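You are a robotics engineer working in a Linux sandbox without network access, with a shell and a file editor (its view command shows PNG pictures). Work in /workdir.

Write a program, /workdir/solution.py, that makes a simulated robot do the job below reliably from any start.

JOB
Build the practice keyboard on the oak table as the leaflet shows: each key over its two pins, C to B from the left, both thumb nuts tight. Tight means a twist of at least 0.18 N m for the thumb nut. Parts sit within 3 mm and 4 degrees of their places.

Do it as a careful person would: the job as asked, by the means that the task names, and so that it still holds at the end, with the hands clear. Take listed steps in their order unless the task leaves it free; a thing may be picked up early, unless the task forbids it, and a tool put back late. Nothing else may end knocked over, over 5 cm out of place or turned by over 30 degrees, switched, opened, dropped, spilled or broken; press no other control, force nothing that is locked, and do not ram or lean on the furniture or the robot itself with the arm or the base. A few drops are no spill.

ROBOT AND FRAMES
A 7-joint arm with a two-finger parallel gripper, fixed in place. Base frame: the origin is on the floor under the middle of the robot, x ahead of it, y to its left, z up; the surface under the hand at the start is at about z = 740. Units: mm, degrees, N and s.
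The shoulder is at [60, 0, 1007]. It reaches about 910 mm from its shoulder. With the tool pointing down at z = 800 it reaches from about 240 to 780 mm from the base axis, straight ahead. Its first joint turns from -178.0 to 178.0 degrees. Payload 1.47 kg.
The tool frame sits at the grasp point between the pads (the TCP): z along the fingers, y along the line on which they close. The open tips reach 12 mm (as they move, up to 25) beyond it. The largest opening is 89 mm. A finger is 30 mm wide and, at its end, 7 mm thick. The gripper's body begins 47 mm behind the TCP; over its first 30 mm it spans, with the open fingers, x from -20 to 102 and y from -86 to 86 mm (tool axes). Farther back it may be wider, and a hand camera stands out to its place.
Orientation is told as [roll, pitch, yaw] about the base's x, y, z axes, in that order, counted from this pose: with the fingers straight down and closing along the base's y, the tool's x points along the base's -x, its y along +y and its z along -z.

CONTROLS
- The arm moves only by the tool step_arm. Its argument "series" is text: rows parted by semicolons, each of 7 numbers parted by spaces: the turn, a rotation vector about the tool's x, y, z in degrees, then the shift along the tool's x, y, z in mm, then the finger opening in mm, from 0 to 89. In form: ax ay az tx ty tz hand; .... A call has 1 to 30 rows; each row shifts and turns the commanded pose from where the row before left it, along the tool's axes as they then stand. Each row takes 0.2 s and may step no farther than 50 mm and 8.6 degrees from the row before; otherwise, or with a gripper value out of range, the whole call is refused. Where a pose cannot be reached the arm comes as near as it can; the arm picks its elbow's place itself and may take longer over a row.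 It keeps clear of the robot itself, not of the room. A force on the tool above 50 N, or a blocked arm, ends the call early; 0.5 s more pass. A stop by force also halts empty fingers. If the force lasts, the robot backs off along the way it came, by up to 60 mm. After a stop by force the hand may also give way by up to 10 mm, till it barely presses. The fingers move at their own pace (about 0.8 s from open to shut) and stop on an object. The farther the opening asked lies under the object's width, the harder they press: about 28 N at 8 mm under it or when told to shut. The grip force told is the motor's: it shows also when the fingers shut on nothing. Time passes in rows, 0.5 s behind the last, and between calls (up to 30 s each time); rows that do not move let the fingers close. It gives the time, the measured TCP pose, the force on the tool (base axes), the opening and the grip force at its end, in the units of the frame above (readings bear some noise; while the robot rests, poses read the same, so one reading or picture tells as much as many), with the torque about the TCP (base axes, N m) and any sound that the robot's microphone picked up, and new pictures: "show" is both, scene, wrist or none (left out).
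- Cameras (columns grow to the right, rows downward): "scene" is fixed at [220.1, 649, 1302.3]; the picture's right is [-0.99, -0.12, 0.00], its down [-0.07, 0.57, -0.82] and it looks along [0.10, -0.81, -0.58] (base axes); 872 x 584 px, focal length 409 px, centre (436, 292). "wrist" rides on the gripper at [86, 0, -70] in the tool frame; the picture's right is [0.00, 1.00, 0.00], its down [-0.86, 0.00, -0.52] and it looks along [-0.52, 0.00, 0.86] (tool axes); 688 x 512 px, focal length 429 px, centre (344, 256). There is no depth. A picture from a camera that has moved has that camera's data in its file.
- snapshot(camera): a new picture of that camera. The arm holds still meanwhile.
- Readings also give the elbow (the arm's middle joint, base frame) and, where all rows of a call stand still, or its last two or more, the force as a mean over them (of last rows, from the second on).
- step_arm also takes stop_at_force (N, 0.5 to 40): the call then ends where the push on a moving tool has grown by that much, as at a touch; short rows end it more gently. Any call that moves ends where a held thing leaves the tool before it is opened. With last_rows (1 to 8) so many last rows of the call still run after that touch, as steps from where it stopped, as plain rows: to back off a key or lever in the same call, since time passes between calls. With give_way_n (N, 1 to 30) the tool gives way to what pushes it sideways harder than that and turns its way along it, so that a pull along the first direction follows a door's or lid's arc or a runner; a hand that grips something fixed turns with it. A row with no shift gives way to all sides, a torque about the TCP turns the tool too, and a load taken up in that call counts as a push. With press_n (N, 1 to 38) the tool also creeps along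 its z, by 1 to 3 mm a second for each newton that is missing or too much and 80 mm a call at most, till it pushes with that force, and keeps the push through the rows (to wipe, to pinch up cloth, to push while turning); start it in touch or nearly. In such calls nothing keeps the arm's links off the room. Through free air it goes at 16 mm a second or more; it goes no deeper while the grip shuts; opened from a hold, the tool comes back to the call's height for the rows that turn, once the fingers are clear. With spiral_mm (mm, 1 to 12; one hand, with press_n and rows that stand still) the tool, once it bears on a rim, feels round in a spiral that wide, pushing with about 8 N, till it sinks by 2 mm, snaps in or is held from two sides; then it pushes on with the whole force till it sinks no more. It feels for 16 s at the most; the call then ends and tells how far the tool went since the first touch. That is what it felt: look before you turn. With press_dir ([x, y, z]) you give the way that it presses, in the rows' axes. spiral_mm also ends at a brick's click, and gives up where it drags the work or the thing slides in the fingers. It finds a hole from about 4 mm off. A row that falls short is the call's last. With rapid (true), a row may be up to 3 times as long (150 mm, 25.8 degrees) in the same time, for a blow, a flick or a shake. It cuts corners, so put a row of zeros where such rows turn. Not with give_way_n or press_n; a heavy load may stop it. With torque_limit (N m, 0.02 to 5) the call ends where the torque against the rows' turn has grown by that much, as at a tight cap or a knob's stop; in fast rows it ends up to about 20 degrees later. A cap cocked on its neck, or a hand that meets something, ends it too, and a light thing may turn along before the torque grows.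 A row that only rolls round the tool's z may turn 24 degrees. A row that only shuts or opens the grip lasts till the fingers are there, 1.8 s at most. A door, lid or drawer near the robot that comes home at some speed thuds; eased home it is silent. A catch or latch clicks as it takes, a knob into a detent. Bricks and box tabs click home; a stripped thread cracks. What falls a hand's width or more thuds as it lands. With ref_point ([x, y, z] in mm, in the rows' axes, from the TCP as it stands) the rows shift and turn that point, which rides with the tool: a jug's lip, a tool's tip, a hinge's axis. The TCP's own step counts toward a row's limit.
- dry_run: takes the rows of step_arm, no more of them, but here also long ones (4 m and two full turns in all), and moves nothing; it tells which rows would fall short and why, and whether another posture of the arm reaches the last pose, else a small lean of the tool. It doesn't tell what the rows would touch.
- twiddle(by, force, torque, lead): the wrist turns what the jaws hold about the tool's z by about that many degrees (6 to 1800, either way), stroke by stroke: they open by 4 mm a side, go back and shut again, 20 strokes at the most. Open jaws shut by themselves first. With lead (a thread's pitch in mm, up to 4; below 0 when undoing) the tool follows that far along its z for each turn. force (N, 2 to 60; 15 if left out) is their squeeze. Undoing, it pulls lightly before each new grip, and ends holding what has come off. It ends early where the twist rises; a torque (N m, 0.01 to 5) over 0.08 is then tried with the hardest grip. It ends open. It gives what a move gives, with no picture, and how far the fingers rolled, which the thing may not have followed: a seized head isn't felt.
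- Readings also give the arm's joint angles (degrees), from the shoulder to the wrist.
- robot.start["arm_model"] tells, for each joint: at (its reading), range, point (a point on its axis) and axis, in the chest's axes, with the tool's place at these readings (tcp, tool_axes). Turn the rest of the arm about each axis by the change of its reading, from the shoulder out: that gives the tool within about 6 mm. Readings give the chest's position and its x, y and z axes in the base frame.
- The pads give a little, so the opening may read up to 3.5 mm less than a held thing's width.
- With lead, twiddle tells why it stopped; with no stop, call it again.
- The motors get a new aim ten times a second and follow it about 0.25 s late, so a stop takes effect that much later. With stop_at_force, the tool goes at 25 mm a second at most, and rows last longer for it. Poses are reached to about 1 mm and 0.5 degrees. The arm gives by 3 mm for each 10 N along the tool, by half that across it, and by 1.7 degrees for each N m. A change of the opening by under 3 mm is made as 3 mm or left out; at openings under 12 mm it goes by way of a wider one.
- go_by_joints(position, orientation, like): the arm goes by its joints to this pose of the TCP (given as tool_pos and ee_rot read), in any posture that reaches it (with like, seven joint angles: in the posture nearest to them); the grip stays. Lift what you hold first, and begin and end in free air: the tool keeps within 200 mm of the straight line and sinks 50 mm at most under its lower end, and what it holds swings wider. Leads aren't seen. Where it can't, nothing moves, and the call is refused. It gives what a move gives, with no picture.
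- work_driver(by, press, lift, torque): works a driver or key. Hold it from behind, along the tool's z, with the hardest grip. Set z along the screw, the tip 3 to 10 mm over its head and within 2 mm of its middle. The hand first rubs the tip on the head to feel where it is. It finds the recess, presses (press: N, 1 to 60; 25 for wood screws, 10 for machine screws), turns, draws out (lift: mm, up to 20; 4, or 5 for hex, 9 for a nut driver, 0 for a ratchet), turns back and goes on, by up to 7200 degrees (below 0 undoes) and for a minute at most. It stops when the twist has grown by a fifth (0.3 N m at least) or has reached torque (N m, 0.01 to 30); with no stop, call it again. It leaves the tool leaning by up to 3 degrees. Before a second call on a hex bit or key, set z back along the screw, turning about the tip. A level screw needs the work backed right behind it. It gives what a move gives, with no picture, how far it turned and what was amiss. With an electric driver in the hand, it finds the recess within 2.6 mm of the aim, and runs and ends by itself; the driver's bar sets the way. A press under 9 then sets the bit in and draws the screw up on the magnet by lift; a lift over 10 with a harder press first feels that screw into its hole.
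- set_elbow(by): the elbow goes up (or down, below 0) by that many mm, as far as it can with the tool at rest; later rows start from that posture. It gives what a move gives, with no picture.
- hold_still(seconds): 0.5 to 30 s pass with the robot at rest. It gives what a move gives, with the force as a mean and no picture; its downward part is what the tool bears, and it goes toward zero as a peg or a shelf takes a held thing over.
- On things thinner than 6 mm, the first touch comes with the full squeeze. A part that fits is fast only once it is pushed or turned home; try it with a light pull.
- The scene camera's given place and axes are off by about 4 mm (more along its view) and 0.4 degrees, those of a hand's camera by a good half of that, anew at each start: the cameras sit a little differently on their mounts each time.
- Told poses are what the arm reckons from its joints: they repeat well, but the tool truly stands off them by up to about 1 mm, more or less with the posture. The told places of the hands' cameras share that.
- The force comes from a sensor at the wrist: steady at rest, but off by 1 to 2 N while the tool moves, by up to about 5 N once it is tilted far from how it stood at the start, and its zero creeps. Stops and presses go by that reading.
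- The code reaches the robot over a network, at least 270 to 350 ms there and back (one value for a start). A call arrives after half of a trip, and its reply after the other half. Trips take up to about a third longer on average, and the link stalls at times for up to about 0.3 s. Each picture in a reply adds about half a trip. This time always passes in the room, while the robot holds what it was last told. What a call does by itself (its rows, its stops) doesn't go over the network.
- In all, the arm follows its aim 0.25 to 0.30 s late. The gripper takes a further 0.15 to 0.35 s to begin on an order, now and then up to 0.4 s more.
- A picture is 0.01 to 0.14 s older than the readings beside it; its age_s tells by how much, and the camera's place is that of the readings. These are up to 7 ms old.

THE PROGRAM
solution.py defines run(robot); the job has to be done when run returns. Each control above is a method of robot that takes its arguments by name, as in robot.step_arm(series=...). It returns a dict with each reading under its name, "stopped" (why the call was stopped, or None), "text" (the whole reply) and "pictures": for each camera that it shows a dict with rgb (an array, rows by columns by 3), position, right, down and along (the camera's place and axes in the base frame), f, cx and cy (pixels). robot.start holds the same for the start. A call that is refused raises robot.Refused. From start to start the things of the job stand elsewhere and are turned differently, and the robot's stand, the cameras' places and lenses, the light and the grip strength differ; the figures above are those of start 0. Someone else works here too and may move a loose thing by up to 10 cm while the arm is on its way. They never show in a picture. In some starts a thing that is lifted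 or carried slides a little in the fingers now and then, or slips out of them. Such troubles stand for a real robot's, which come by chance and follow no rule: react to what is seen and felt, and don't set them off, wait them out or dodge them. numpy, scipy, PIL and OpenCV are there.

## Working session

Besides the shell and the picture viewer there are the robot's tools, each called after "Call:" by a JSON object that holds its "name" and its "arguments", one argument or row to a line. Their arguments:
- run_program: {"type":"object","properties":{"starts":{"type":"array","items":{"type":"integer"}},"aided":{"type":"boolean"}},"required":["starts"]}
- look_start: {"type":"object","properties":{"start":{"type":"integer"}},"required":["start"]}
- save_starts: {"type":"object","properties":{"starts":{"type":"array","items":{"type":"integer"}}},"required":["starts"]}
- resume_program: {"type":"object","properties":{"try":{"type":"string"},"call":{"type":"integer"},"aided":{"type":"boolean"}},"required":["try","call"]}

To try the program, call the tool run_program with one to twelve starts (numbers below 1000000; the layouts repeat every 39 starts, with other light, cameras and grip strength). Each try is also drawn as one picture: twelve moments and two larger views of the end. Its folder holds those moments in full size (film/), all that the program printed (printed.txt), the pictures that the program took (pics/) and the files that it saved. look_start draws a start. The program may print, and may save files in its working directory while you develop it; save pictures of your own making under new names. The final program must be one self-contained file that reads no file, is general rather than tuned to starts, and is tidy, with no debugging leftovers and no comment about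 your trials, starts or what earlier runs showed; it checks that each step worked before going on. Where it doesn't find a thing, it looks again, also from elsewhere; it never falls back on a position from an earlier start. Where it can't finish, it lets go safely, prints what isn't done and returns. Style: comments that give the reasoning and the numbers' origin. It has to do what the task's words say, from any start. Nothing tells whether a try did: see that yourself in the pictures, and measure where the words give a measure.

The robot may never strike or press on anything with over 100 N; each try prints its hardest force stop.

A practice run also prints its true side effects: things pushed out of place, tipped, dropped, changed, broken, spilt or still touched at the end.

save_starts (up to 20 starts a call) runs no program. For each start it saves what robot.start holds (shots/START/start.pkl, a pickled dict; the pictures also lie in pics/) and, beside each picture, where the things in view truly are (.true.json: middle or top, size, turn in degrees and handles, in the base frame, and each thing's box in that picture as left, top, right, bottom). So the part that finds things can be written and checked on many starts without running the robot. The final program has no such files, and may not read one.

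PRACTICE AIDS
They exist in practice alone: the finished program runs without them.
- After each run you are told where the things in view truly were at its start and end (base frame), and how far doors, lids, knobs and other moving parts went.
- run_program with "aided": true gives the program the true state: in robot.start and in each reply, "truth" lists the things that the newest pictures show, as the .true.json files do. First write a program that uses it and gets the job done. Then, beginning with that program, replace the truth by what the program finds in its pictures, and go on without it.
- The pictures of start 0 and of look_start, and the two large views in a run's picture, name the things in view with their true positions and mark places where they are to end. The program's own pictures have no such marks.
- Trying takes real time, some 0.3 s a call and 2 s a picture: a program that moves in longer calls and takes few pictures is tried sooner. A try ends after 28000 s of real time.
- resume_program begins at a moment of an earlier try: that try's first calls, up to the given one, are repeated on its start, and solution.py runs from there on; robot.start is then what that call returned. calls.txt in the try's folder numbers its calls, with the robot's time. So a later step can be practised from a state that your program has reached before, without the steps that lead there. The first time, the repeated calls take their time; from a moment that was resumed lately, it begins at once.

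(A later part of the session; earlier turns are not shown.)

```bash
cd /workdir; ls; ls src dev runs | head -80; wc -l src/*.py; cat src/a_head.py src/b_things.py src/c_arm.py
```

```text
dev
pics
runs
shots
solution.py
src
start0
view
dev:
ba.py
ba_frame.py
ba_key.py
ba_pins.py
cstat.py
data.py
dtest.py
e1.py
e2.py
far.py
frameP.pkl
geo.py
lib0.py
m2.py
mk.py
montage.py
ortho.py
sol.py
stats.py
t1.py
trace.py

runs:
002_start1
004_start0
005_start0
006_start0
007_start1
007_start12
007_start14
007_start17
007_start19
007_start24
007_start3
007_start30
007_start33
007_start36
007_start6
007_start9
008_start1

src:
a_head.py
b_things.py
c_arm.py
d_vision.py
e_plan.py
f_job.py
   69 src/a_head.py
   76 src/b_things.py
  112 src/c_arm.py
  332 src/d_vision.py
   50 src/e_plan.py
  222 src/f_job.py
  861 total
"""Builds the practice keyboard in the leaflet's order: white keys, sharps, end blocks, key rail, thumb nuts.

Everything is found with the hand camera.  Each part is looked at just before it is gripped, measured again
in the fingers, lowered over its pins by feel, and looked at once more where it sits.

Units are mm, degrees and N.  A pose is a 4x4 matrix.  The frame and every part have their own axes: x toward
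the back of the keyboard, y to the player's left, z up.  A part's origin is the foot of its main hole.
"""
from collections import namedtuple
from functools import cached_property

import cv2
import numpy as np
from scipy.spatial.transform import Rotation


class Trouble(Exception):
    """A step did not work out."""


# ---------------------------------------------------------------- poses

def pose(x=0., y=0., z=0., yaw=0., pitch=0., roll=0.):
    T = np.eye(4)
    T[:3, :3] = Rotation.from_euler('ZYX', [yaw, pitch, roll], degrees=True).as_matrix()
    T[:3, 3] = x, y, z
    return T


def twist(shift, turn):
    """The pose made of a shift and a rotation vector."""
    T = np.eye(4)
    T[:3, :3] = cv2.Rodrigues(np.radians(np.array(turn, float)))[0]
    T[:3, 3] = shift
    return T


def hand_pose(x, y, z, yaw, lean=0., side=0.):
    """Fingers down, camera toward yaw; lean swings the fingers toward the camera's side."""
    return pose(x, y, z, yaw, -lean, side) @ np.diag([1., -1, -1, 1])


inv = np.linalg.inv


def apply(T, points):
    return np.asarray(points, float) @ T[:3, :3].T + T[:3, 3]


def turn_of(T):
    return Rotation.from_matrix(T[:3, :3]).as_rotvec(degrees=True)


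def yaw_of(T):
    return np.degrees(np.arctan2(T[1, 0], T[0, 0]))


def wrap(angle):
    return (angle + 180) % 360 - 180


def raised(T, by):
    return pose(z=by) @ T


def box(x0, x1, y0, y1, z0, z1):
    return np.array([[x, y, z] for x in (x0, x1) for y in (y0, y1) for z in (z0, z1)], float)


# ---------------------------------------------------------------- the things
# All sizes were triangulated from hand-camera pictures of the kit.

TABLE = 740.
KEY_SEAT, KEY_TOP = 768., 786.   # a key's underside and top when it rests on the felts
PIN_TOP, STUD_TOP = 795.5, 814.
STUD_X, STUD_Y = -14., 98.

# An octave is 164 wide.  As on a piano, C to E share their 3/7 of it among five tails, F to B the rest among seven.
HEAD_PITCH = 164 / 7
SLOTS = ([82 - (k + .5) * 3 * HEAD_PITCH / 5 for k in range(5)]
         + [82 - 3 * HEAD_PITCH - (k + .5) * 4 * HEAD_PITCH / 7 for k in range(7)])
SHARP_SLOTS = (1, 3, 6, 8, 10)
# Each white key: its slot and the hue of its dot.
WHITES = {'C': (0, 3), 'D': (2, 28), 'E': (4, 52), 'F': (5, 120), 'G': (7, 215), 'A': (9, 280), 'B': (11, 338)}

RED, GREEN, BLUE, GREY = np.array([[1., 0, 0], [0, 1, 0], [0, 0, 1], [.4, .4, .2]])
ANY = np.zeros(3)


def oblong(x, length, width, z):
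    return np.array([[x + a * length / 2, b * width / 2, z] for a, b in ((-1, -1), (1, -1), (1, 1), (-1, 1))])


def circle(x, r, z, n=12):
    a = np.arange(n) * 2 * np.pi / n
    return np.c_[x + r * np.cos(a), r * np.sin(a), np.full(n, z)]


class Shape:
    """What a thing looks like: convex solids, and flat patches on its faces.

    Each comes with a tone, the mix of colours that is stronger inside its outline than outside (ANY: unknown).
    """

    def __init__(self, name, kind, solids, patches, width=0., height=0., holes=()):
        self.name, self.kind, self.solids, self.patches = name, kind, solids, patches
        self.width, self.height, self.holes = width, height, holes
        corners = np.vstack([points for points, _ in solids])
        self.front, self.back = corners[:, 0].min(), corners[:, 0].max()
        self.middle = np.array([(self.front + self.back) / 2, 0, height / 2])


KEY_HOLES = [(oblong(0, 5, 3.7, 18), -GREY), (oblong(47, 8.6, 3.7, 18), -GREY)]


def white_key(name):
    shift = 82 - (list(WHITES).index(name) + .5) * HEAD_PITCH - SLOTS[WHITES[name][0]]
    solids = [(box(-100, 102, -6.2, 6.2, 0, 18), ANY), (box(-148.5, -98, shift - 11.25, shift + 11.25, 0, 18), ANY)]
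    shape = Shape(name + ' key', 'white', solids, KEY_HOLES, 12.4, 18, (0, 47))
    shape.hue, shape.dot = WHITES[name][1], circle(-131, 7, 18) + [0, shift, 0]
    return shape


WHITE_KEYS = {name: white_key(name) for name in WHITES}
SHARP = Shape('sharp', 'sharp',
              [(box(-26, 102, -6.2, 6.2, 0, 18), ANY),
               (np.vstack([box(-96, -24, -6.2, 6.2, 0, 18), box(-90.5, -24, -5, 5, 18, 30)]), ANY)],
              KEY_HOLES, 12.4, 30, (0, 47))
BLOCK = Shape('end block', 'block',
              [(np.vstack([box(-104, 115.5, -14, 14, 0, 32), box(-134.5, -104, -14, 14, 0, 14.5)]), ANY)],
              [(circle(x, 3.75, 32), -GREY) for x in (0, 91)], 28, 32, (0, 91))
RAIL = Shape('key rail', 'rail', [(box(-111, 111, -7.5, 7.5, 0, 14), ANY)],
             [(circle(x, 3.75, 14), -RED) for x in (-98, 98)], 15, 14, (-98, 98))
# A nut's side has the table's colour, so only its top is looked for.
NUT = Shape('thumb nut', 'nut', [(circle(0, 12.9, 14, 24), ANY)], [(circle(0, 3.2, 14), -RED)], 25.5, 14, (0,))
# The frame is known by its three felts; its origin is on the floor under the middle of the balance pins.
FRAME = Shape('frame', 'frame',
              [(box(-141, -78.3, -82, 82, 756.4, 758.4), -RED), (box(80, 98, -82, 82, 767.2, 768.5), -RED),
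               (box(-3, 3, -82, 82, 767.1, 768.5), -GREEN)], [])
BOARD = Shape('board', 'frame', [(box(-157, 109, -113, 113, TABLE, 770), ANY)], [])
PINS = Shape('pins', 'frame', [(box(-27, 98, -111, 111, TABLE, 817), ANY)], [])
# The leaflet leans back on a stand; its origin is the middle of its lower edge.
LEAFLET = np.array([[x, y, z] for x, z in ((0, 0), (160, 268), (175, 0)) for y in (-222, 222)], float)


# ---------------------------------------------------------------- the arm

SHOULDER = np.array([60., 0.])
LEVEL = np.diag([-1., 1, -1])   # the tool's axes at roll = pitch = yaw = 0


def bearing(p):
    return np.degrees(np.arctan2(p[1] - SHOULDER[1], p[0] - SHOULDER[0]))


def radius(p):
    return np.hypot(p[0] - SHOULDER[0], p[1] - SHOULDER[1])


def polar(r, angle):
    return SHOULDER + r * np.array([np.cos(np.radians(angle)), np.sin(np.radians(angle))])


def tip_length(opening):
    """How far the fingertips reach beyond the TCP (felt against the table at these openings)."""
    return np.interp(opening, [0, 13, 28, 50, 70, 89], [24.7, 25.8, 25.4, 23.5, 19.5, 12.4])


class Arm:
    def __init__(self, robot):
        self.robot = robot
        start, model = robot.start, robot.start['arm_model']
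        axes, origin = np.array(start['chest axes']).T, np.array(start['chest position'])
        self.zero, self.limits = np.array(model['at']), np.array(model['range'])
        self.pivots = np.array(model['point']) @ axes.T + origin
        self.hinges = np.array(model['axis']) @ axes.T
        self.hinges /= np.linalg.norm(self.hinges, axis=1)[:, None]
        self.home = twist(axes @ model['tcp'] + origin, (0, 0, 0))
        self.home[:3, :3] = axes @ np.array(model['tool_axes']).T
        self.opening = 89.
        self.note(start)
        self.aim = self.at

    def note(self, reading):
        self.reading = reading
        self.at = pose(*reading['tool_pos'], *reading['ee_rot'][::-1])
        self.at[:3, :3] = self.at[:3, :3] @ LEVEL
        self.width = reading['width']
        return reading['stopped']

    def forward(self, q):
        """The tool's pose at these joint angles, and its Jacobian (a radian counts as 300 mm)."""
        T, hinges, pivots = np.eye(4), [], []
        for hinge, pivot, angle in zip(self.hinges, self.pivots, q - self.zero):
            hinges.append(T[:3, :3] @ hinge)
            pivots.append(apply(T, pivot))
            joint = twist((0, 0, 0), hinge * angle)
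            joint[:3, 3] = pivot - joint[:3, :3] @ pivot
            T = T @ joint
        T, hinges = T @ self.home, np.array(hinges)
        return T, np.vstack([np.cross(hinges, T[:3, 3] - pivots).T, 300 * hinges.T])

    def joints(self, T):
        """Joint angles for T with the elbow up and a margin to every limit, or None."""
        toward = bearing(T[:2, 3])
        q = np.array([toward, 15, 0, 110, 0, 50, wrap(toward - np.degrees(np.arctan2(T[0, 1], -T[1, 1])))])
        moving = [0, 1, 3, 4, 5, 6]
        for _ in range(30):
            here, J = self.forward(q)
            miss = np.r_[T[:3, 3] - here[:3, 3], 300 * np.radians(turn_of(T @ inv(here)))]
            if np.linalg.norm(miss) < .1:
                q[6] = wrap(q[6])
                # Below 38 degrees of elbow bend the arm is stretched out.
                inside = np.all((q > self.limits[:, 0] + .5) & (q < self.limits[:, 1] - .5)) and q[3] > 38
                return q if inside else None
            J = J[:, moving]
            step = np.degrees(np.linalg.solve(J.T @ J + 25 * np.eye(6), J.T @ miss))
            q[moving] += step * min(1, 20 / abs(step).max())
        return None

    def through(self, poses, opening=None, **options):
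        """One row for each pose.  Returns why the arm stopped early, or None."""
        if opening is not None:
            self.opening = float(opening)
        for first in range(0, len(poses), 30):
            rows = []
            for T in poses[first:first + 30]:
                step, self.aim = inv(self.aim) @ T, T
                rows.append(' '.join('%.3f' % n for n in (*turn_of(step), *step[:3, 3], self.opening)))
            stopped = self.note(self.robot.step_arm(series='; '.join(rows), **options))
            if stopped:
                self.aim = self.at
                return stopped
        return None

    def line(self, goal, step=30., opening=None, **options):
        shift, turn = goal[:3, 3] - self.aim[:3, 3], turn_of(inv(self.aim) @ goal)
        n = int(max(1, np.ceil(np.linalg.norm(shift) / step), np.ceil(np.linalg.norm(turn) / 7)))
        poses = [twist(shift * k / n, (0, 0, 0)) @ self.aim @ twist((0, 0, 0), turn * k / n)
                 for k in range(1, n + 1)]
        return self.through(poses, opening, **options)

    def jump(self, goal):
        """Go by the joints, which also puts the elbow back in its usual place."""
        q = self.joints(goal)
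        if q is None:
            raise Trouble('a pose is out of reach')
        angles = Rotation.from_matrix(goal[:3, :3] @ LEVEL).as_euler('xyz', degrees=True)
        stopped = self.note(self.robot.go_by_joints(position=goal[:3, 3].tolist(), orientation=angles.tolist(),
                                                    like=q.tolist()))
        self.aim = self.at if stopped else goal
        return stopped

    def grip(self, opening):
        return self.through([self.aim] * 3, opening)
```

```bash
cd /workdir; cat src/d_vision.py
```

```text
# ---------------------------------------------------------------- seeing

def sample(image, uv):
    """Colours at pixel positions of any array shape (pixel centres lie at +0.5)."""
    flat = (uv.reshape(-1, 2) - .5).astype(np.float32)
    padded = np.pad(flat, ((0, -len(flat) % 512), (0, 0))).reshape(-1, 512, 2)
    out = cv2.remap(image, padded, None, cv2.INTER_LINEAR, borderMode=cv2.BORDER_REPLICATE)
    return out.reshape(-1, *image.shape[2:])[:len(flat)].reshape(*uv.shape[:-1], *image.shape[2:])


def camera_pose(picture):
    u, _, v = np.linalg.svd(np.array([picture['right'], picture['down'], picture['along']]).T)
    T = np.eye(4)
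    T[:3, :3], T[:3, 3] = u @ v, picture['position']
    return T


class Camera:
    """The hand camera's place on the tool: as told, and the correction for how it really sits."""

    def __init__(self, picture, tool):
        self.on_tool = inv(tool) @ camera_pose(picture)
        self.correction = np.eye(4)


class View:
    def __init__(self, picture, opening, camera):
        self.image = picture['rgb'].astype(np.float32)
        self.f, self.centre = picture['f'], np.array([picture['cx'], picture['cy']])
        self.camera, self.told = camera, camera_pose(picture)
        self.tool = self.told @ inv(camera.on_tool)
        self.clear = np.zeros(self.image.shape[:2], np.uint8)
        self.clear[3:-3, 3:-3] = 1
        # Each finger hides the outline of a pad that widens into a knuckle.
        tip, inner = tip_length(opening), opening / 2
        for side in (-1, 1):
            for thick, start, end, half in ((8, 1, -24, 16), (14, -19, -46, 16), (60, -46, -62, 20)):
                self.hide(apply(self.tool, box(-half, half, side * inner, side * (inner + thick),
                                               tip + start, tip + end)))

    def hide(self, corners):
        """Leave out the part of the picture that this convex thing fills."""
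        fill = np.linspace(corners[:, None], corners[None], 12).reshape(-1, 3)
        fill = fill[(fill - self.eye[:3, 3]) @ self.eye[:3, 2] > 5]
        if len(fill):
            cv2.fillConvexPoly(self.clear, cv2.convexHull(np.round(self.project(fill)).astype(np.int32)), 0)

    @cached_property
    def holes(self):
        return find_holes(self)

    @property
    def eye(self):
        return self.told @ self.camera.correction

    def project(self, points, eye=None):
        eye = self.eye if eye is None else eye
        local = (points - eye[:3, 3]) @ eye[:3, :3]
        return local[..., :2] / np.maximum(local[..., 2:], 1.) * self.f + self.centre

    def on_level(self, uv, z):
        """Where the rays through these pixels meet the height z."""
        eye = self.eye
        rays = np.c_[(uv - self.centre) / self.f, np.ones(len(uv))] @ eye[:3, :3].T
        return eye[:3, 3] + rays * (z - eye[2, 3]) / np.minimum(rays[:, 2:], -.05)

    def sees(self, uv):
        return sample(self.clear, uv) > 0

    def colours(self, points):
        uv = self.project(points)
        return sample(self.image, uv), self.sees(uv)


def grid(T, xs, ys):
    return apply(T, np.stack(np.broadcast_arrays(xs[:, None], ys[None, :], 0.), -1))


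def mosaic(views, points):
    """Mean colour of these points over the views, and whether any view shows them."""
    total, count = 0, 0
    for view in views:
        colour, seen = view.colours(points)
        total, count = total + colour * seen[..., None], count + seen
    return total / np.maximum(count, 1)[..., None], count > 0


def outline(shape, T, view):
    """Points on the edges that the view shows of a shape at T, their outward normals in the picture, and tones."""
    spacing = 6 * np.linalg.norm(apply(T, shape.solids[0][0].mean(0)) - view.eye[:3, 3]) / view.f
    pieces = shape.solids + shape.patches
    flat = [view.project(apply(T, corners)).astype(np.float32) for corners, _ in pieces]
    rings = [cv2.convexHull(uv, returnPoints=False)[:, 0] for uv in flat]
    sides = []
    for uv, ring in zip(flat, rings):
        along = uv[np.roll(ring, -1)] - uv[ring]
        sides.append(np.c_[along[:, 1], -along[:, 0]] / (np.linalg.norm(along, axis=1)[:, None] + 1e-9))
    points, normals, tones, owner = [], [], [], []
    for k, ((corners, tone), ring) in enumerate(zip(pieces, rings)):
        for a, b, normal in zip(corners[ring], corners[np.roll(ring, -1)], sides[k]):
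            # Holes are small but tell the most, so they are sampled more densely.
            n = int(np.ceil(np.linalg.norm(b - a) / spacing * (1 if k < len(shape.solids) else 2)))
            points.append(a + (b - a) * (np.arange(n)[:, None] + 1) / (n + 1))
            normals += [normal] * n
            tones += [tone] * n
            owner += [k] * n
    points, normals, tones, owner = np.vstack(points), np.array(normals), np.array(tones), np.array(owner)
    uv = view.project(apply(T, points))
    keep = view.sees(uv + 3 * normals) & view.sees(uv - 3 * normals)
    for k in range(len(shape.solids)):
        hidden = np.all(((uv[:, None] - flat[k][rings[k]]) * sides[k]).sum(2) < 1.5, axis=1)
        keep &= ~(hidden & (owner != k) & (owner < len(shape.solids)))
    return points[keep], normals[keep], tones[keep], owner[keep]


def find_edges(view, uv, normals, tones, reach):
    """The offset (pixels, outward) and strength of the clearest edge within reach of each point."""
    steps = np.arange(-reach - 1.5, reach + 1.51, .5)
    across = normals[:, ::-1] * [1, -1]
    line = uv[:, None] + steps[:, None] * normals[:, None]
    profile = sum(sample(view.image, line + k * across[:, None]) for k in (-1, 0, 1)) / 3
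    drop, steps = profile[:, :-3] - profile[:, 3:], steps[:-3] + .75
    strength = np.where(tones.any(1)[:, None], np.maximum((drop * tones[:, None]).sum(2), 0),
                        np.linalg.norm(drop, axis=2) / 1.5)
    best = (strength * (1 - .3 * (steps / (reach + 1)) ** 2)).argmax(1)
    peak = strength[np.arange(len(uv)), best]
    weight = np.maximum(strength - peak[:, None] / 2, 0) * (abs(steps - steps[best][:, None]) <= 1.5)
    return (weight * steps).sum(1) / (weight.sum(1) + 1e-9), peak


EDGE = 6.   # grey levels across 1.5 pixels; grain and wood figure stay under it
ON_TABLE = np.array([10, 10, 1e-3, 1e-3, 1e-3, 5])


def fit(shape, T, views, leeway=ON_TABLE, reaches=(3, 1.5), calibrate=False):
    """Move a shape from T till its edges lie on those in the views.

    leeway is how far it is expected to be off (shift and turn in its own axes).  With calibrate, the camera's
    correction is fitted too.  Returns the pose and, for each piece, [edge points in view, those that agree].
    """
    camera = views[0].camera
    leeway = np.r_[leeway, 5, 5, 5, .5, .5, .5] if calibrate else np.asarray(leeway, float)
    start, mount, x = T, camera.correction, np.zeros(len(leeway))

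    def state(x):
        return start @ twist(x[:3], x[3:6]), mount @ twist(x[6:9], x[9:]) if calibrate else mount

    def misses(x):
        T, correction = state(x)
        return np.concatenate([((view.project(apply(T, points), view.told @ correction) - target) * normals).sum(1)
                               for view, points, target, normals in matches])

    tally = np.zeros((len(shape.solids + shape.patches), 2))
    for reach in reaches:
        matches, owners, tally = [], [], tally * 0
        for view in views:
            points, normals, tones, owner = outline(shape, T, view)
            if len(points):
                uv = view.project(apply(T, points))
                offset, strength = find_edges(view, uv, normals, tones, reach)
                clear = strength > EDGE
                matches.append((view, points[clear], (uv + offset[:, None] * normals)[clear], normals[clear]))
                owners += list(owner[clear])
                np.add.at(tally[:, 0], owner, 1)
        if len(owners) < 8:
            return T, tally
        for scale in (reach, reach / 2, .5):
            miss = misses(x)
            J = np.stack([(misses(x + 1e-3 * unit) - miss) / 1e-3 for unit in np.eye(len(x))], 1)
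            weight = 1 / (1 + (miss / scale) ** 2)
            x = x - np.linalg.solve(J.T @ (J * weight[:, None]) + np.diag(1 / leeway ** 2),
                                    J.T @ (weight * miss) + x / leeway ** 2)
        T, camera.correction = state(x)
        np.add.at(tally[:, 1], owners, abs(misses(x)) < 1.2)
    return T, tally


def agreement(tally):
    return tally[:, 1].sum() / max(tally[:, 0].sum(), 1)


def find_frame(views):
    """The frame's pose from its front felt, a green patch of 164 by 63, or None."""
    cell = 2.5
    xs, ys = np.arange(-300, 900, cell), np.arange(-800, 900, cell)
    colour, seen = mosaic(views, grid(pose(z=758), xs, ys))
    green = seen & (colour[..., 1] > 1.15 * colour[..., 0] + 5) & (colour[..., 1] > colour[..., 2] + 5)
    best = (.6, None)
    for contour in cv2.findContours(green.astype(np.uint8), cv2.RETR_EXTERNAL, cv2.CHAIN_APPROX_SIMPLE)[0]:
        corners = cv2.boxPoints(cv2.minAreaRect(contour))[:, ::-1] * cell + [xs[0], ys[0]]
        short, long = sorted((corners[1] - corners[0], corners[2] - corners[1]), key=np.linalg.norm)
        if abs(np.linalg.norm(long) - 164) < 25 and abs(np.linalg.norm(short) - 63) < 20:
            for way in (short, -short):
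                guess = pose(*corners.mean(0), 0, np.degrees(np.arctan2(way[1], way[0]))) @ pose(x=109.6)
                T, tally = fit(FRAME, guess, views, reaches=(10, 5, 3), leeway=[10, 10, 5, 1e-3, 1e-3, 5])
                best = max(best, (agreement(tally) + .3, T), key=lambda pair: pair[0])
    return None if best[1] is None else pose(*best[1][:2, 3], 0, yaw_of(best[1]))


def find_holes(view):
    """Pixels of dark spots that are lighter all round at 5.4 mm: just beyond any hole, just within any part."""
    cell, height, width = .7, *view.clear.shape
    foot = view.eye[:2, 3]
    corners = view.on_level(np.array([[0, 0], [width, 0], [0, height], [width, height]]), 762)[:, :2]
    low, high = np.maximum(corners.min(0), foot - 450), np.minimum(corners.max(0), foot + 450)
    points = grid(pose(z=762), np.arange(low[0], high[0], cell), np.arange(low[1], high[1], cell))
    colour, seen = view.colours(points)
    light = cv2.GaussianBlur(np.log(colour + 12), (0, 0), 1.2)
    ring = cv2.circle(np.zeros((17, 17), np.uint8), (8, 8), 8, 1)
    depth = (cv2.erode(light, ring) - light).max(2) * cv2.erode(seen.astype(np.uint8), ring)
    found = []
    for i, j in np.argwhere((depth > .15) & (depth == cv2.dilate(depth, np.ones((13, 13))))):
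        near = np.s_[max(i - 7, 0):i + 8, max(j - 7, 0):j + 8]
        weight = np.maximum(depth[near] - .2 * depth[i, j], 0)
        found.append((points[near] * weight[..., None]).sum((0, 1)) / weight.sum())
    return view.project(np.reshape(found, (-1, 3)))


class Part:
    def __init__(self, shape, T, score=1.):
        self.shape, self.pose, self.score = shape, T, score

    @property
    def middle(self):
        return apply(self.pose, self.shape.middle)


def tint(views, T, points):
    """Median colour of these points of a part, or NaN where no view shows them."""
    colours = np.vstack([colour[seen] for colour, seen in (view.colours(apply(T, points)) for view in views)])
    return np.median(colours, 0) + 4 if len(colours) else np.full(3, np.nan)


def right_colours(shape, T, views):
    """Colours are compared as ratios, which exposure hardly changes.

    Against red, the table has 0.6 to 0.8 of green and 0.3 to 0.55 of blue, a key's tail over 0.83 and 0.54.
    """
    def along(z, *xs):
        return tint(views, T, [[x, 0, z] for x in xs])

    if shape.kind in ('white', 'sharp'):
        tail, end = along(18, 10, 18, 26, 34), along(18, 60, 72, 84, 94)
        if not tail[1] > .8 * tail[0] or not tail[2] > .48 * tail[0] or end[1] < max(.79 * end[0], .5 * tail[1]):
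            return False
        top = along(shape.height, -35, -45, -55, -65, -75, -85)
        if shape.kind == 'white':
            return top[2] > .8 * top[0] and top[1] > .6 * tail[1]
        return top[2] > .6 * top[0] and top[1] < .9 * tail[1]
    if shape.kind == 'nut':
        top = tint(views, T, circle(0, 8, 14))
        plain = any(seen.all() and np.ptp(colour[:, 0]) < .3 * top[0]
                    for colour, seen in (view.colours(apply(T, circle(0, 8, 14))) for view in views))
        return plain and top[1] > .66 * top[0] and top[2] < 1.02 * top[0] and top[0] > 90
    top = along(shape.height, -70, -45, -20, 20, 45, 70)
    return top[1] < .6 * top[0] if shape.kind == 'rail' else top[2] > .8 * top[0]


def dot_miss(shape, T, views):
    """How far (degrees) the hue of a white key's dot is from this key's; white and the grey letter add no hue."""
    disc = np.vstack([shape.dot, (shape.dot + shape.dot.mean(0)) / 2])
    colours = np.vstack([colour[seen] for colour, seen in (view.colours(apply(T, disc)) for view in views)])
    if len(colours) < 12:
        return 180.
    r, g, b = colours.mean(0) / tint(views, T, [[x, 0, 18] for x in (-50, -70, -90, -105, -115)])
    return abs(wrap(np.degrees(np.arctan2(np.sqrt(3) * (g - b), 2 * r - g - b)) - shape.hue))


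def confirm(shape, T, views, reaches=(3, 1.5)):
    """The part, if the views bear out a shape lying about at T; else None."""
    T, tally = fit(shape, T, views, reaches=reaches)
    solids, holes = tally[:len(shape.solids)], tally[len(shape.solids):]
    if solids[:, 0].min() < 8 or holes[:, 0].sum() < 4 or not right_colours(shape, T, views):
        return None
    score = min((solids[:, 1] / solids[:, 0]).min(), agreement(holes) + .2)
    if shape.kind == 'white':
        score -= dot_miss(shape, T, views) / 150
    return Part(shape, T, score) if score > (.7 if shape.kind in ('nut', 'rail') else .55) else None


def covers(part, points, margin):
    """Which of these points lie over the part's outline, widened by a margin."""
    local = apply(inv(part.pose), points)[..., :2]
    return np.any([np.all((local > corners[:, :2].min(0) - margin) & (local < corners[:, :2].max(0) + margin), -1)
                   for corners, _ in part.shape.solids], 0)


def spine(part):
    return apply(part.pose, [[x, 0, 0] for x in np.linspace(part.shape.front + 8, part.shape.back - 8, 30)])


def find_parts(views, frame):
    """The parts that lie the right way up on the table.  Holes at the right distance suggest them."""
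    found, holes = [], [view.holes for view in views]
    for shapes, z in (([SHARP, *WHITE_KEYS.values()], 18), ([BLOCK], 32), ([RAIL], 14), ([NUT], 14)):
        spots = np.vstack([view.on_level(uv, TABLE + z) for view, uv in zip(views, holes)])
        spots = spots[~covers(Part(BOARD, frame), spots, 0), :2]
        spots = spots[~np.tril(np.linalg.norm(spots[:, None] - spots, axis=2) < 2, -1).any(1)]
        first, last = shapes[0].holes[0], shapes[0].holes[-1]
        apart = np.linalg.norm(spots[:, None] - spots, axis=2)
        for i, j in np.argwhere(abs(apart - (last - first)) <= min(last - first, 3)):
            way = spots[j] - spots[i]
            T = pose(*(spots[i] + spots[j]) / 2, TABLE, np.degrees(np.arctan2(way[1], way[0])))
            T = T @ pose(-(first + last) / 2)
            if any(part.shape in shapes and part.score > .75 and abs(part.pose - T)[:3, 3].max() < 4
                   for part in found):
                continue
            near = [view for view in views
                    if view.colours(apply(T, [[x, 0, z] for x in (shapes[-1].front, 0, shapes[-1].back)]))[1].any()]
            for shape in shapes if near else ():
                if right_colours(shape, T, near) and (shape.kind != 'white' or dot_miss(shape, T, near) < 60):
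                    found += filter(None, [confirm(shape, T, near, (4, 2, 1.5))])
    parts = []
    for part in sorted(found, key=lambda part: (part.shape is NUT, -part.score)):
        if not any(covers(other, spine(part), 2).any() for other in parts):
            parts.append(part)
    return parts


def find_leaflet(views, frame):
    """The middle of the leaflet's lower edge: 443 mm of white paper that begin behind the frame."""
    best, xs, ys = (-np.inf, None), np.arange(110, 420, 3.), np.arange(-600, 600, 5.)
    colour, _ = mosaic(views, grid(frame @ pose(z=743), np.arange(-200, 720, 3.), np.arange(-750, 750, 3.)))
    paper = np.clip(colour.min(2) / (colour.max(2) + 20), .4, .75).astype(np.float32)
    for yaw in range(-30, 31):
        strip = sample(paper, (grid(pose(yaw=yaw), xs, ys)[..., 1::-1] + [750, 200]) / 3 + .5)
        step = cv2.blur(strip[3:] - strip[:-3], (89, 2), borderType=cv2.BORDER_CONSTANT)
        i, j = np.unravel_index(step.argmax(), step.shape)
        best = max(best, (step[i, j], frame @ pose(yaw=yaw) @ pose(xs[i] + 3, ys[j], TABLE)), key=lambda b: b[0])
    return best[1] if best[0] > .08 else None
```

```bash
cd /workdir; cat src/e_plan.py src/f_job.py; cat dev/mk.py dev/trace.py dev/data.py
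```

```text
# ---------------------------------------------------------------- room to move

def hand_points(opening):
    """Points on the outside of the fingers, knuckles, camera and wrist, in the tool's axes."""
    tip, inner = tip_length(opening), opening / 2
    fingers = [[x, side * (inner + out), tip - up] for x in np.linspace(-15, 15, 5) for side in (-1, 1)
               for out, up in ((0, 0), (3.5, 0), (7, 0), (7, 10), (10, 20), (12, 35))]
    return np.vstack([fingers, box(-20, 20, -inner - 42, inner + 42, tip - 50, -100), box(60, 105, -25, 25, -47, -100),
                      box(-65, -30, -20, 20, -90, -150), box(-50, 50, -50, 50, -150, -280)])


def part_points(shape):
    corners = np.vstack([corners for corners, _ in shape.solids])
    (_, right, _), (_, left, _) = corners.min(0), corners.max(0)
    return np.array([[x, y, 0] for x in np.linspace(shape.front, shape.back, 12) for y in (right, left)])


def gap_to(part, points):
    """About how far the points stay from a part; below zero inside it."""
    local, gaps = apply(inv(part.pose), points), []
    for corners, _ in part.shape.solids:
        low = [*corners.min(0)[:2], -np.inf]
        gaps.append(np.maximum(low - local, local - corners.max(0)).max(-1).min())
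    return min(gaps)


def gap_to_leaflet(leaflet, points):
    x, y, z = apply(inv(leaflet), points).reshape(-1, 3).T
    return np.max([abs(y) - 222, z - 268, .512 * z - .859 * x, x - 175], 0).min()


def arc_of(T):
    """A tool pose as radius, bearing, height, the wrist's turn against the bearing, lean and side lean."""
    yaw, pitch, roll = Rotation.from_matrix(T[:3, :3] * [1, -1, -1]).as_euler('ZYX', degrees=True)
    toward = bearing(T[:2, 3])
    return np.array([radius(T[:2, 3]), toward, T[2, 3], wrap(yaw - toward), -pitch, roll])


def sweep(arcs):
    """Rows round the base through these arcs.  The wrist never has to pass its stop, which lies at 180."""
    poses = []
    for a, b in zip(arcs, arcs[1:]):
        d = b - a
        way = np.linalg.norm([d[0], np.radians(d[1]) * max(a[0], b[0]), d[2]])
        turn = np.linalg.norm([d[1] + d[3], d[4], d[5]])
        for r, toward, z, wrist, lean, side in np.linspace(a, b, int(max(way / 32, turn / 7)) + 2)[1:]:
            poses.append(hand_pose(*polar(r, toward), z, toward + wrist, lean, side))
    return poses


# ---------------------------------------------------------------- the job

Hold = namedtuple('Hold', 'places tips opening pins lowest')
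# places: where along the part the fingers go; they then pass between the rows of pins and leave the holes in view.
# tips: the fingertips' height over the part's underside.  opening: round the part, to take it and to leave it.
# pins: the top of what the part goes over.  lowest: the fingertips stay above the neighbours, whose top this is.
HOLDS = {'white': Hold((-26, 23), 8, 20, PIN_TOP, KEY_TOP),
         'sharp': Hold((-26, 23), 8, 20, PIN_TOP, KEY_TOP),
         'block': Hold((37, -20), 20, 35, STUD_TOP, KEY_TOP),
         'rail': Hold((20,), 5, 22, STUD_TOP, 798),
         'nut': Hold((0,), 3, 35, STUD_TOP, 802)}
CARRY = 836.        # a carried part's underside, clear of the studs
LOOK_OPENING = 50.  # leaves a part in view between the fingers
IN_HAND = np.array([10, .5, 3, .5, 3, .3])   # the pads leave a part free only to slide and tip between them


class Job:
    def __init__(self, robot):
        self.robot, self.arm = robot, Arm(robot)
        self.camera = Camera(robot.start['pictures']['wrist'], self.arm.at)
        self.frame = self.leaflet = None
        self.loose, self.placed = [], []

    # ---- moving

    def room(self, points, ignore=None):
        """The least gap between these points and anything known."""
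        points = points.reshape(-1, 3)
        gaps = [radius(points.T).min() - 90]
        if self.leaflet is not None:
            gaps.append(gap_to_leaflet(self.leaflet, points) - 5)
        if self.frame is not None:
            gaps += [gap_to(Part(shape, self.frame), points) for shape in (BOARD, PINS)]
        return min(gaps + [gap_to(part, points) for part in self.loose if part is not ignore])

    def travel(self, goal, opening=None, load=()):
        """Swing to a pose, if need be by way of a nearer or higher arc.  load: a held part's points on the tool."""
        arm = self.arm
        body = np.vstack([hand_points(max(arm.width, opening or 0)), *load])
        start, end = arc_of(arm.aim), arc_of(goal)
        routes = [[start, end]]
        for up in (0, 80, 200):
            for r in (650, 570, 490, 410, 330):
                z = max(start[2], end[2]) + up
                routes.append([start, np.r_[r, start[1], z, start[3:]], np.r_[r, end[1], z, end[3:]], end])
        needed = min(15, *(self.room(apply(T, body)) - 1 for T in (arm.aim, goal)))
        for route in routes:
            poses = sweep(route)
            if self.room(np.array([apply(T, body) for T in poses])) > needed \
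                    and all(arm.joints(T) is not None for T in poses[::4]):
                break
        else:
            raise Trouble('there is no free way for the hand')
        stopped = arm.through(poses + [goal], opening)
        if stopped:
            raise Trouble(stopped)

    def lower(self, goal, step, force):
        """Move straight and gently.  False if something was in the way."""
        return not self.arm.line(goal, step, stop_at_force=force)

    # ---- looking

    def look(self):
        view = View(self.robot.snapshot(camera='wrist')['pictures']['wrist'], self.arm.width, self.camera)
        if self.leaflet is not None:
            view.hide(apply(self.leaflet, LEAFLET))
        return view

    def overlook(self, r, toward):
        """A picture straight down.  Farther out the hand goes higher, to pass over the leaflet."""
        T = hand_pose(0, 0, 0, toward, 31 if r > 450 else 22)
        T[:3, 3] = np.r_[polar(r, toward), np.interp(r, (380, 600), (1100, 1170))] \
            - T[:3, :3] @ self.camera.on_tool[:3, 3]
        self.travel(T, 89)
        return self.look()

    def survey(self):
        """Find the frame, learn how the camera sits, and find the leaflet and the parts."""
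        views = []
        for r, toward in [(420, b) for b in (15, 50, -20, 85, -55)] + [(690, b) for b in range(-50, 100, 28)]:
            views.append(self.overlook(r, toward))
            frame = find_frame(views)
            if frame is not None:
                break
        else:
            raise Trouble('the frame is not to be seen')
        self.frame, toward = frame, bearing(frame[:2, 3])
        views += [self.overlook(690, toward + turn) for turn in (-42, -14, 14, 42)]
        views += [self.overlook(390, toward + turn) for turn in (58, 29, 0, -29, -58)]
        self.leaflet = find_leaflet(views, frame)
        if self.leaflet is None:
            raise Trouble('the leaflet is not to be seen')
        for view in views:
            view.hide(apply(self.leaflet, LEAFLET))
        self.calibrate(views)
        self.loose = find_parts(views, self.frame)

    def calibrate(self, views):
        """Views of the felts from all sides show how the camera sits; those from where keys go in place the frame."""
        close = []
        for x, y, z, yaw in ((-30, -20, 920, -100), (-30, 20, 920, 100), (0, 45, 860, 0), (0, -45, 860, 0)):
            self.travel(self.frame @ hand_pose(x, y, z, yaw), 89)
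            close.append(self.look())
        leeway = [10, 10, 1, .1, .1, 5]
        frame, tally = fit(FRAME, self.frame, views + close, leeway, (20, 10, 5, 3, 1.5), calibrate=True)
        frame, tally = fit(FRAME, frame, close[2:], leeway, (2, 1.5))
        if agreement(tally) < .7:
            raise Trouble('the frame cannot be measured')
        self.frame = frame

    # ---- taking a part

    def can_reach(self, T):
        return abs(arc_of(T)[3]) < 168 and self.arm.joints(T) is not None

    def plan_grasp(self, part):
        """The tool's pose on the part for a grip with which it can be set in, or None."""
        hold, options = HOLDS[part.shape.kind], []
        turns = {'rail': (0, 180), 'nut': range(0, 360, 30)}.get(part.shape.kind, (0,))
        for rank, x in enumerate(hold.places):
            for turn in turns:
                grasp = pose(yaw=turn) @ hand_pose(x, 0, hold.tips + tip_length(part.shape.width), 0)
                T = part.pose @ grasp
                gap = self.room(apply(T, hand_points(hold.opening)), part)
                if gap > 0 and self.can_reach(T) and self.can_reach(raised(T, CARRY - TABLE)):
                    options.append((min(gap, 4) - rank - abs(arc_of(T)[3]) / 200, grasp))
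        return max(options, key=lambda option: option[0])[1] if options else None

    def take(self, part, grasp):
        """Look closely, grip and lift.  Returns the part's pose on the tool."""
        arm, shape, hold = self.arm, part.shape, HOLDS[part.shape.kind]
        self.travel(raised(part.pose @ grasp, CARRY - TABLE), LOOK_OPENING)
        seen = confirm(shape, part.pose, [self.look()], (8, 4, 2, 1.5))
        if seen is None:
            raise Trouble(f'the {shape.name} is not where it was')
        part.pose = seen.pose
        T = part.pose @ grasp
        arm.line(raised(T, 38 - hold.tips), 15, hold.opening)
        if not self.lower(T, 3, 5):
            raise Trouble(f'the fingers met something at the {shape.name}')
        arm.grip(0)
        if abs(arm.width - shape.width + 1) > 3:
            raise Trouble(f'the {shape.name} is not in the fingers')
        self.loose.remove(part)
        if arm.line(raised(T, CARRY - TABLE), 15):
            raise Trouble(f'the {shape.name} was lost')
        return inv(grasp)

    def measure(self, shape, held):
        """How the part sits in the fingers now."""
        view, best = self.look(), (0, None)
        for slide in (0, -6, 6, -12, 12):
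            T, tally = fit(shape, view.tool @ held @ pose(slide), [view], IN_HAND, (16, 8, 4, 2))
            best = max(best, (min(agreement(tally), agreement(tally[len(shape.solids):])), T), key=lambda b: b[0])
            if best[0] > .7:
                break
        if best[0] < .4:
            raise Trouble(f'the {shape.name} cannot be made out in the fingers')
        return inv(view.tool) @ best[1]

    # ---- setting it in

    def settle(self, T, points):
        """Go to T and correct, since the joints stick: the points on the tool are to be within 0.35 mm sideways."""
        arm = self.arm
        arm.line(T, 10)
        for _ in range(6):
            if np.linalg.norm((apply(arm.at, points) - apply(T, points))[:, :2], axis=1).max() < .35:
                break
            miss = inv(arm.at) @ T
            arm.line(arm.aim @ twist(.6 * miss[:3, 3], .6 * turn_of(miss)))

    def set_in(self, shape, held, goal):
        arm, hold = self.arm, HOLDS[shape.kind]
        seat = goal[2, 3]
        self.travel(raised(goal, CARRY - seat) @ inv(held), load=[apply(held, part_points(shape))])
        arm.line(raised(goal, hold.pins + 10 - seat) @ inv(held), 15)
        held = self.measure(shape, held)
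        holes = apply(held, [[x, 0, 0] for x in shape.holes])
        for x, y, yaw in ((0, 0, 0), (0, .7, 0), (0, -.7, 0), (1, 0, 0), (-1, 0, 0), (0, 1.4, 0), (0, -1.4, 0)):
            T = goal @ pose(x, y, 0, yaw) @ inv(held)
            self.settle(raised(T, hold.pins + 2 - seat), holes)
            tips = T[2, 3] - tip_length(arm.width)
            above = max(hold.lowest + 1.5 - tips, .5)
            way = hold.pins + 2 - seat - above
            if self.lower(raised(arm.aim, -min(way, 8)), 1, 3) and (way <= 8 or self.lower(raised(arm.aim, 8 - way), 2, 4)):
                break
        else:
            raise Trouble(f'the {shape.name} does not go over its pins')
        if shape is NUT:
            return
        arm.grip(hold.opening - 2)
        arm.line(raised(arm.aim, 60), 20)

    def install(self, shape, goal):
        options = [(part, self.plan_grasp(part)) for part in self.loose if part.shape is shape]
        options = [(part, grasp) for part, grasp in options if grasp is not None]
        if not options:
            raise Trouble(f'no {shape.name} in reach')
        part, grasp = options[0]
        self.set_in(shape, self.take(part, grasp), goal)
        self.placed.append(Part(shape, goal))

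    def steps(self):
        steps = [(WHITE_KEYS[name], pose(0, SLOTS[slot], KEY_SEAT)) for name, (slot, _) in WHITES.items()]
        steps += [(SHARP, pose(0, SLOTS[slot], KEY_SEAT)) for slot in SHARP_SLOTS]
        steps += [(BLOCK, pose(STUD_X, y, 756.4)) for y in (STUD_Y, -STUD_Y)]
        steps += [(RAIL, pose(STUD_X, 0, 788.4, 90))]
        return steps + [(NUT, pose(STUD_X, y, 802.4)) for y in (STUD_Y, -STUD_Y)]


def run(robot):
    job = Job(robot)
    job.survey()
    for shape, place in job.steps()[:-2]:
        try:
            job.install(shape, job.frame @ place)
        except Trouble as trouble:
            print(trouble)
            if 'in reach' not in str(trouble):
                return
import sys,glob
src=''.join(open(f).read() for f in sorted(glob.glob('/workdir/src/[a-z]_*.py')))
open('/workdir/dev/sol.py','w').write(src)
for t in sys.argv[1:]: src+='\n\n'+open('/workdir/dev/'+t).read()
open('/workdir/solution.py','w').write(src)
import sys as _sys, pickle as _pickle, time as _time
_log=open('trace.txt','w',buffering=1);_views=[];_J=[]
def _p(*a): print(*a,file=_log)
def _who():
    f=_sys._getframe(2);n=[]
    while f:
        if f.f_code.co_name[0] not in '_<' and 'solution' in f.f_code.co_filename and f.f_code.co_name not in('run','through','note'): n.append(f.f_code.co_name)
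        f=f.f_back
    return '<'.join(n[:3])
def _rel(T):
    F=_J[0].frame if _J and _J[0].frame is not None else np.eye(4)
    T=inv(F)@T;return '(%.2f %.2f %.2f | %.2f %.2f %.2f)'%(*T[:3,3],*Rotation.from_matrix(T[:3,:3] if T[2,2]>-.5 else T[:3,:3]*[1,-1,-1]).as_euler('ZYX',degrees=True))
class _Robot:
    def __init__(s,r): s.r=r;s.start=r.start;s.Refused=r.Refused;s.n=0
    def __getattr__(s,k):
        def call(**kw):
            s.n+=1
            try: o=getattr(s.r,k)(**kw)
            except s.Refused as e: _p('#%d'%s.n,k,_who(),'REFUSED',e);raise
            if 'tool_pos' in o:
                T=pose(*o['tool_pos'],*o['ee_rot'][::-1]);T[:3,:3]=T[:3,:3]@LEVEL
                extra=[l for l in o['text'].split('\n') if l.split(':')[0] not in('t','tool_pos','ee_rot','wrist_force','moment','width','grasp_force','joint angles','elbow','chest position','chest axes','mean force')]
                _p('#%d t%.0f'%(s.n,o['t']),k if k!='step_arm' else '',_who(),_rel(T),'F',*o['wrist_force'],'M',*o['moment'],'w',o['width'],o['grasp_force'],'q',*[int(x) for x in o['joint angles']],*extra)
            else: _p('#%d'%s.n,k,_who(),'view',len(_views))
            return o
        return call
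_look=Job.look
def _look2(self):
    v=_look(self);v.fits=[];v.opening=self.arm.width;v.label=_sys._getframe(1).f_code.co_name;_views.append(v);return v
Job.look=_look2
_fit=fit
def fit(shape,T,views,*a,**k):
    R,t=_fit(shape,T,views,*a,**k);w=_who()
    if 'find_' not in w:
        _p('   fit',shape.name,w,_rel(R),'moved',(inv(T)@R)[:3,3].round(2),turn_of(inv(T)@R).round(2),t.astype(int).tolist())
        for v in views: getattr(v,'fits',[]).append((shape.name,R))
    if k.get('calibrate'): c=views[0].camera.correction;_p('   mount',c[:3,3].round(2),turn_of(c).round(3))
    return R,t
_ti=Trouble.__init__
def _ti2(s,*a): _p('   !! TROUBLE',*a,_who());_ti(s,*a)
Trouble.__init__=_ti2
_ji=Job.__init__
def _ji2(s,r): _J.append(s);_ji(s,r)
Job.__init__=_ji2
_fp=find_parts
def find_parts(views,*a,**k):
    P=_fp(views,*a,**k);_p('   parts',len(P),*['%s(%.0f,%.0f,%.0f)%.2f'%(p.shape.name[:3],*p.middle[:2],yaw_of(p.pose),p.score) for p in P]);return P
def _save():
    j=_J[0];_pickle.dump(dict(views=[(v.told,v.opening,v.label,v.fits) for v in _views],cam=j.camera.__dict__,frame=j.frame,leaflet=j.leaflet,loose=[(p.shape.name,p.pose) for p in j.loose]),open('state.pkl','wb'))
    _p('cpu',_time.process_time())
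_run=run
def run(robot):
    try: _run(_Robot(robot))
    finally: _save()
import glob,json,pickle,cv2,numpy as np
def pic(f):
    d=json.load(open(f[:-4]+'.json'));d={k:np.array(v) if isinstance(v,list) else v for k,v in d.items()};d['rgb']=cv2.imread(f)[...,::-1].copy();return d
def pics(run,s): return [pic(f) for f in sorted(glob.glob(f'/workdir/runs/{run:03d}_start{s}/pics/*wrist.png'))[1:]]
def truth(s):
    out=[]
    for f in glob.glob(f'/workdir/shots/{s%39}/pics/*.true.json'):
        for t in json.load(open(f))['things']:
            if not any(t['centre']==o['centre'] for o in out): out.append(t)
    return out
S7=[1,3,6,9,12,14,17,19,24,30,33,36]
from sol import *
def cam_for(s):
    st=pickle.load(open(f'/workdir/shots/{s%39}/start.pkl','rb'))
    class R: start=st
    return Camera(st['pictures']['wrist'],Arm(R).at)
def views(run,s,opening=89):
    c=cam_for(s);return [View(p,opening,c) for p in pics(run,s)]
NAMES={'red':'C','orange':'D','yellow':'E','green':'F','blue':'G','purple':'A','pink':'B'}
def true_parts(s):
    out=[]
    for t in truth(s):
        n=t['name'].split()[0];c=t['centre']
        sh=WHITE_KEYS[NAMES[n]] if n in NAMES else {'sharp':SHARP,'end':BLOCK,'key':RAIL,'thumb':NUT}[n]
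        T=pose(c[0],c[1],740,t['yaw']+(0 if sh is RAIL else 90))@pose(-sh.middle[0],-(sh.dot[:,1].mean() if sh.kind=='white' else 0))
        out.append((sh,T))
    return out
def draw(v,items,sc=1,mask=True):
    im=cv2.resize(v.image[...,::-1].astype(np.uint8),None,fx=sc,fy=sc,interpolation=cv2.INTER_CUBIC)
    if mask: cv2.drawContours(im,cv2.findContours(cv2.resize(v.clear,None,fx=sc,fy=sc,interpolation=0),1,2)[0],-1,(0,255,0),1)
    for sh,T in items:
        p=outline(sh,T,v)[0]
        for a in v.project(apply(T,p)): cv2.circle(im,tuple(np.round((a*sc-.5)*16).astype(int)),16,(255,0,255),-1,cv2.LINE_AA,4)
    return im
```

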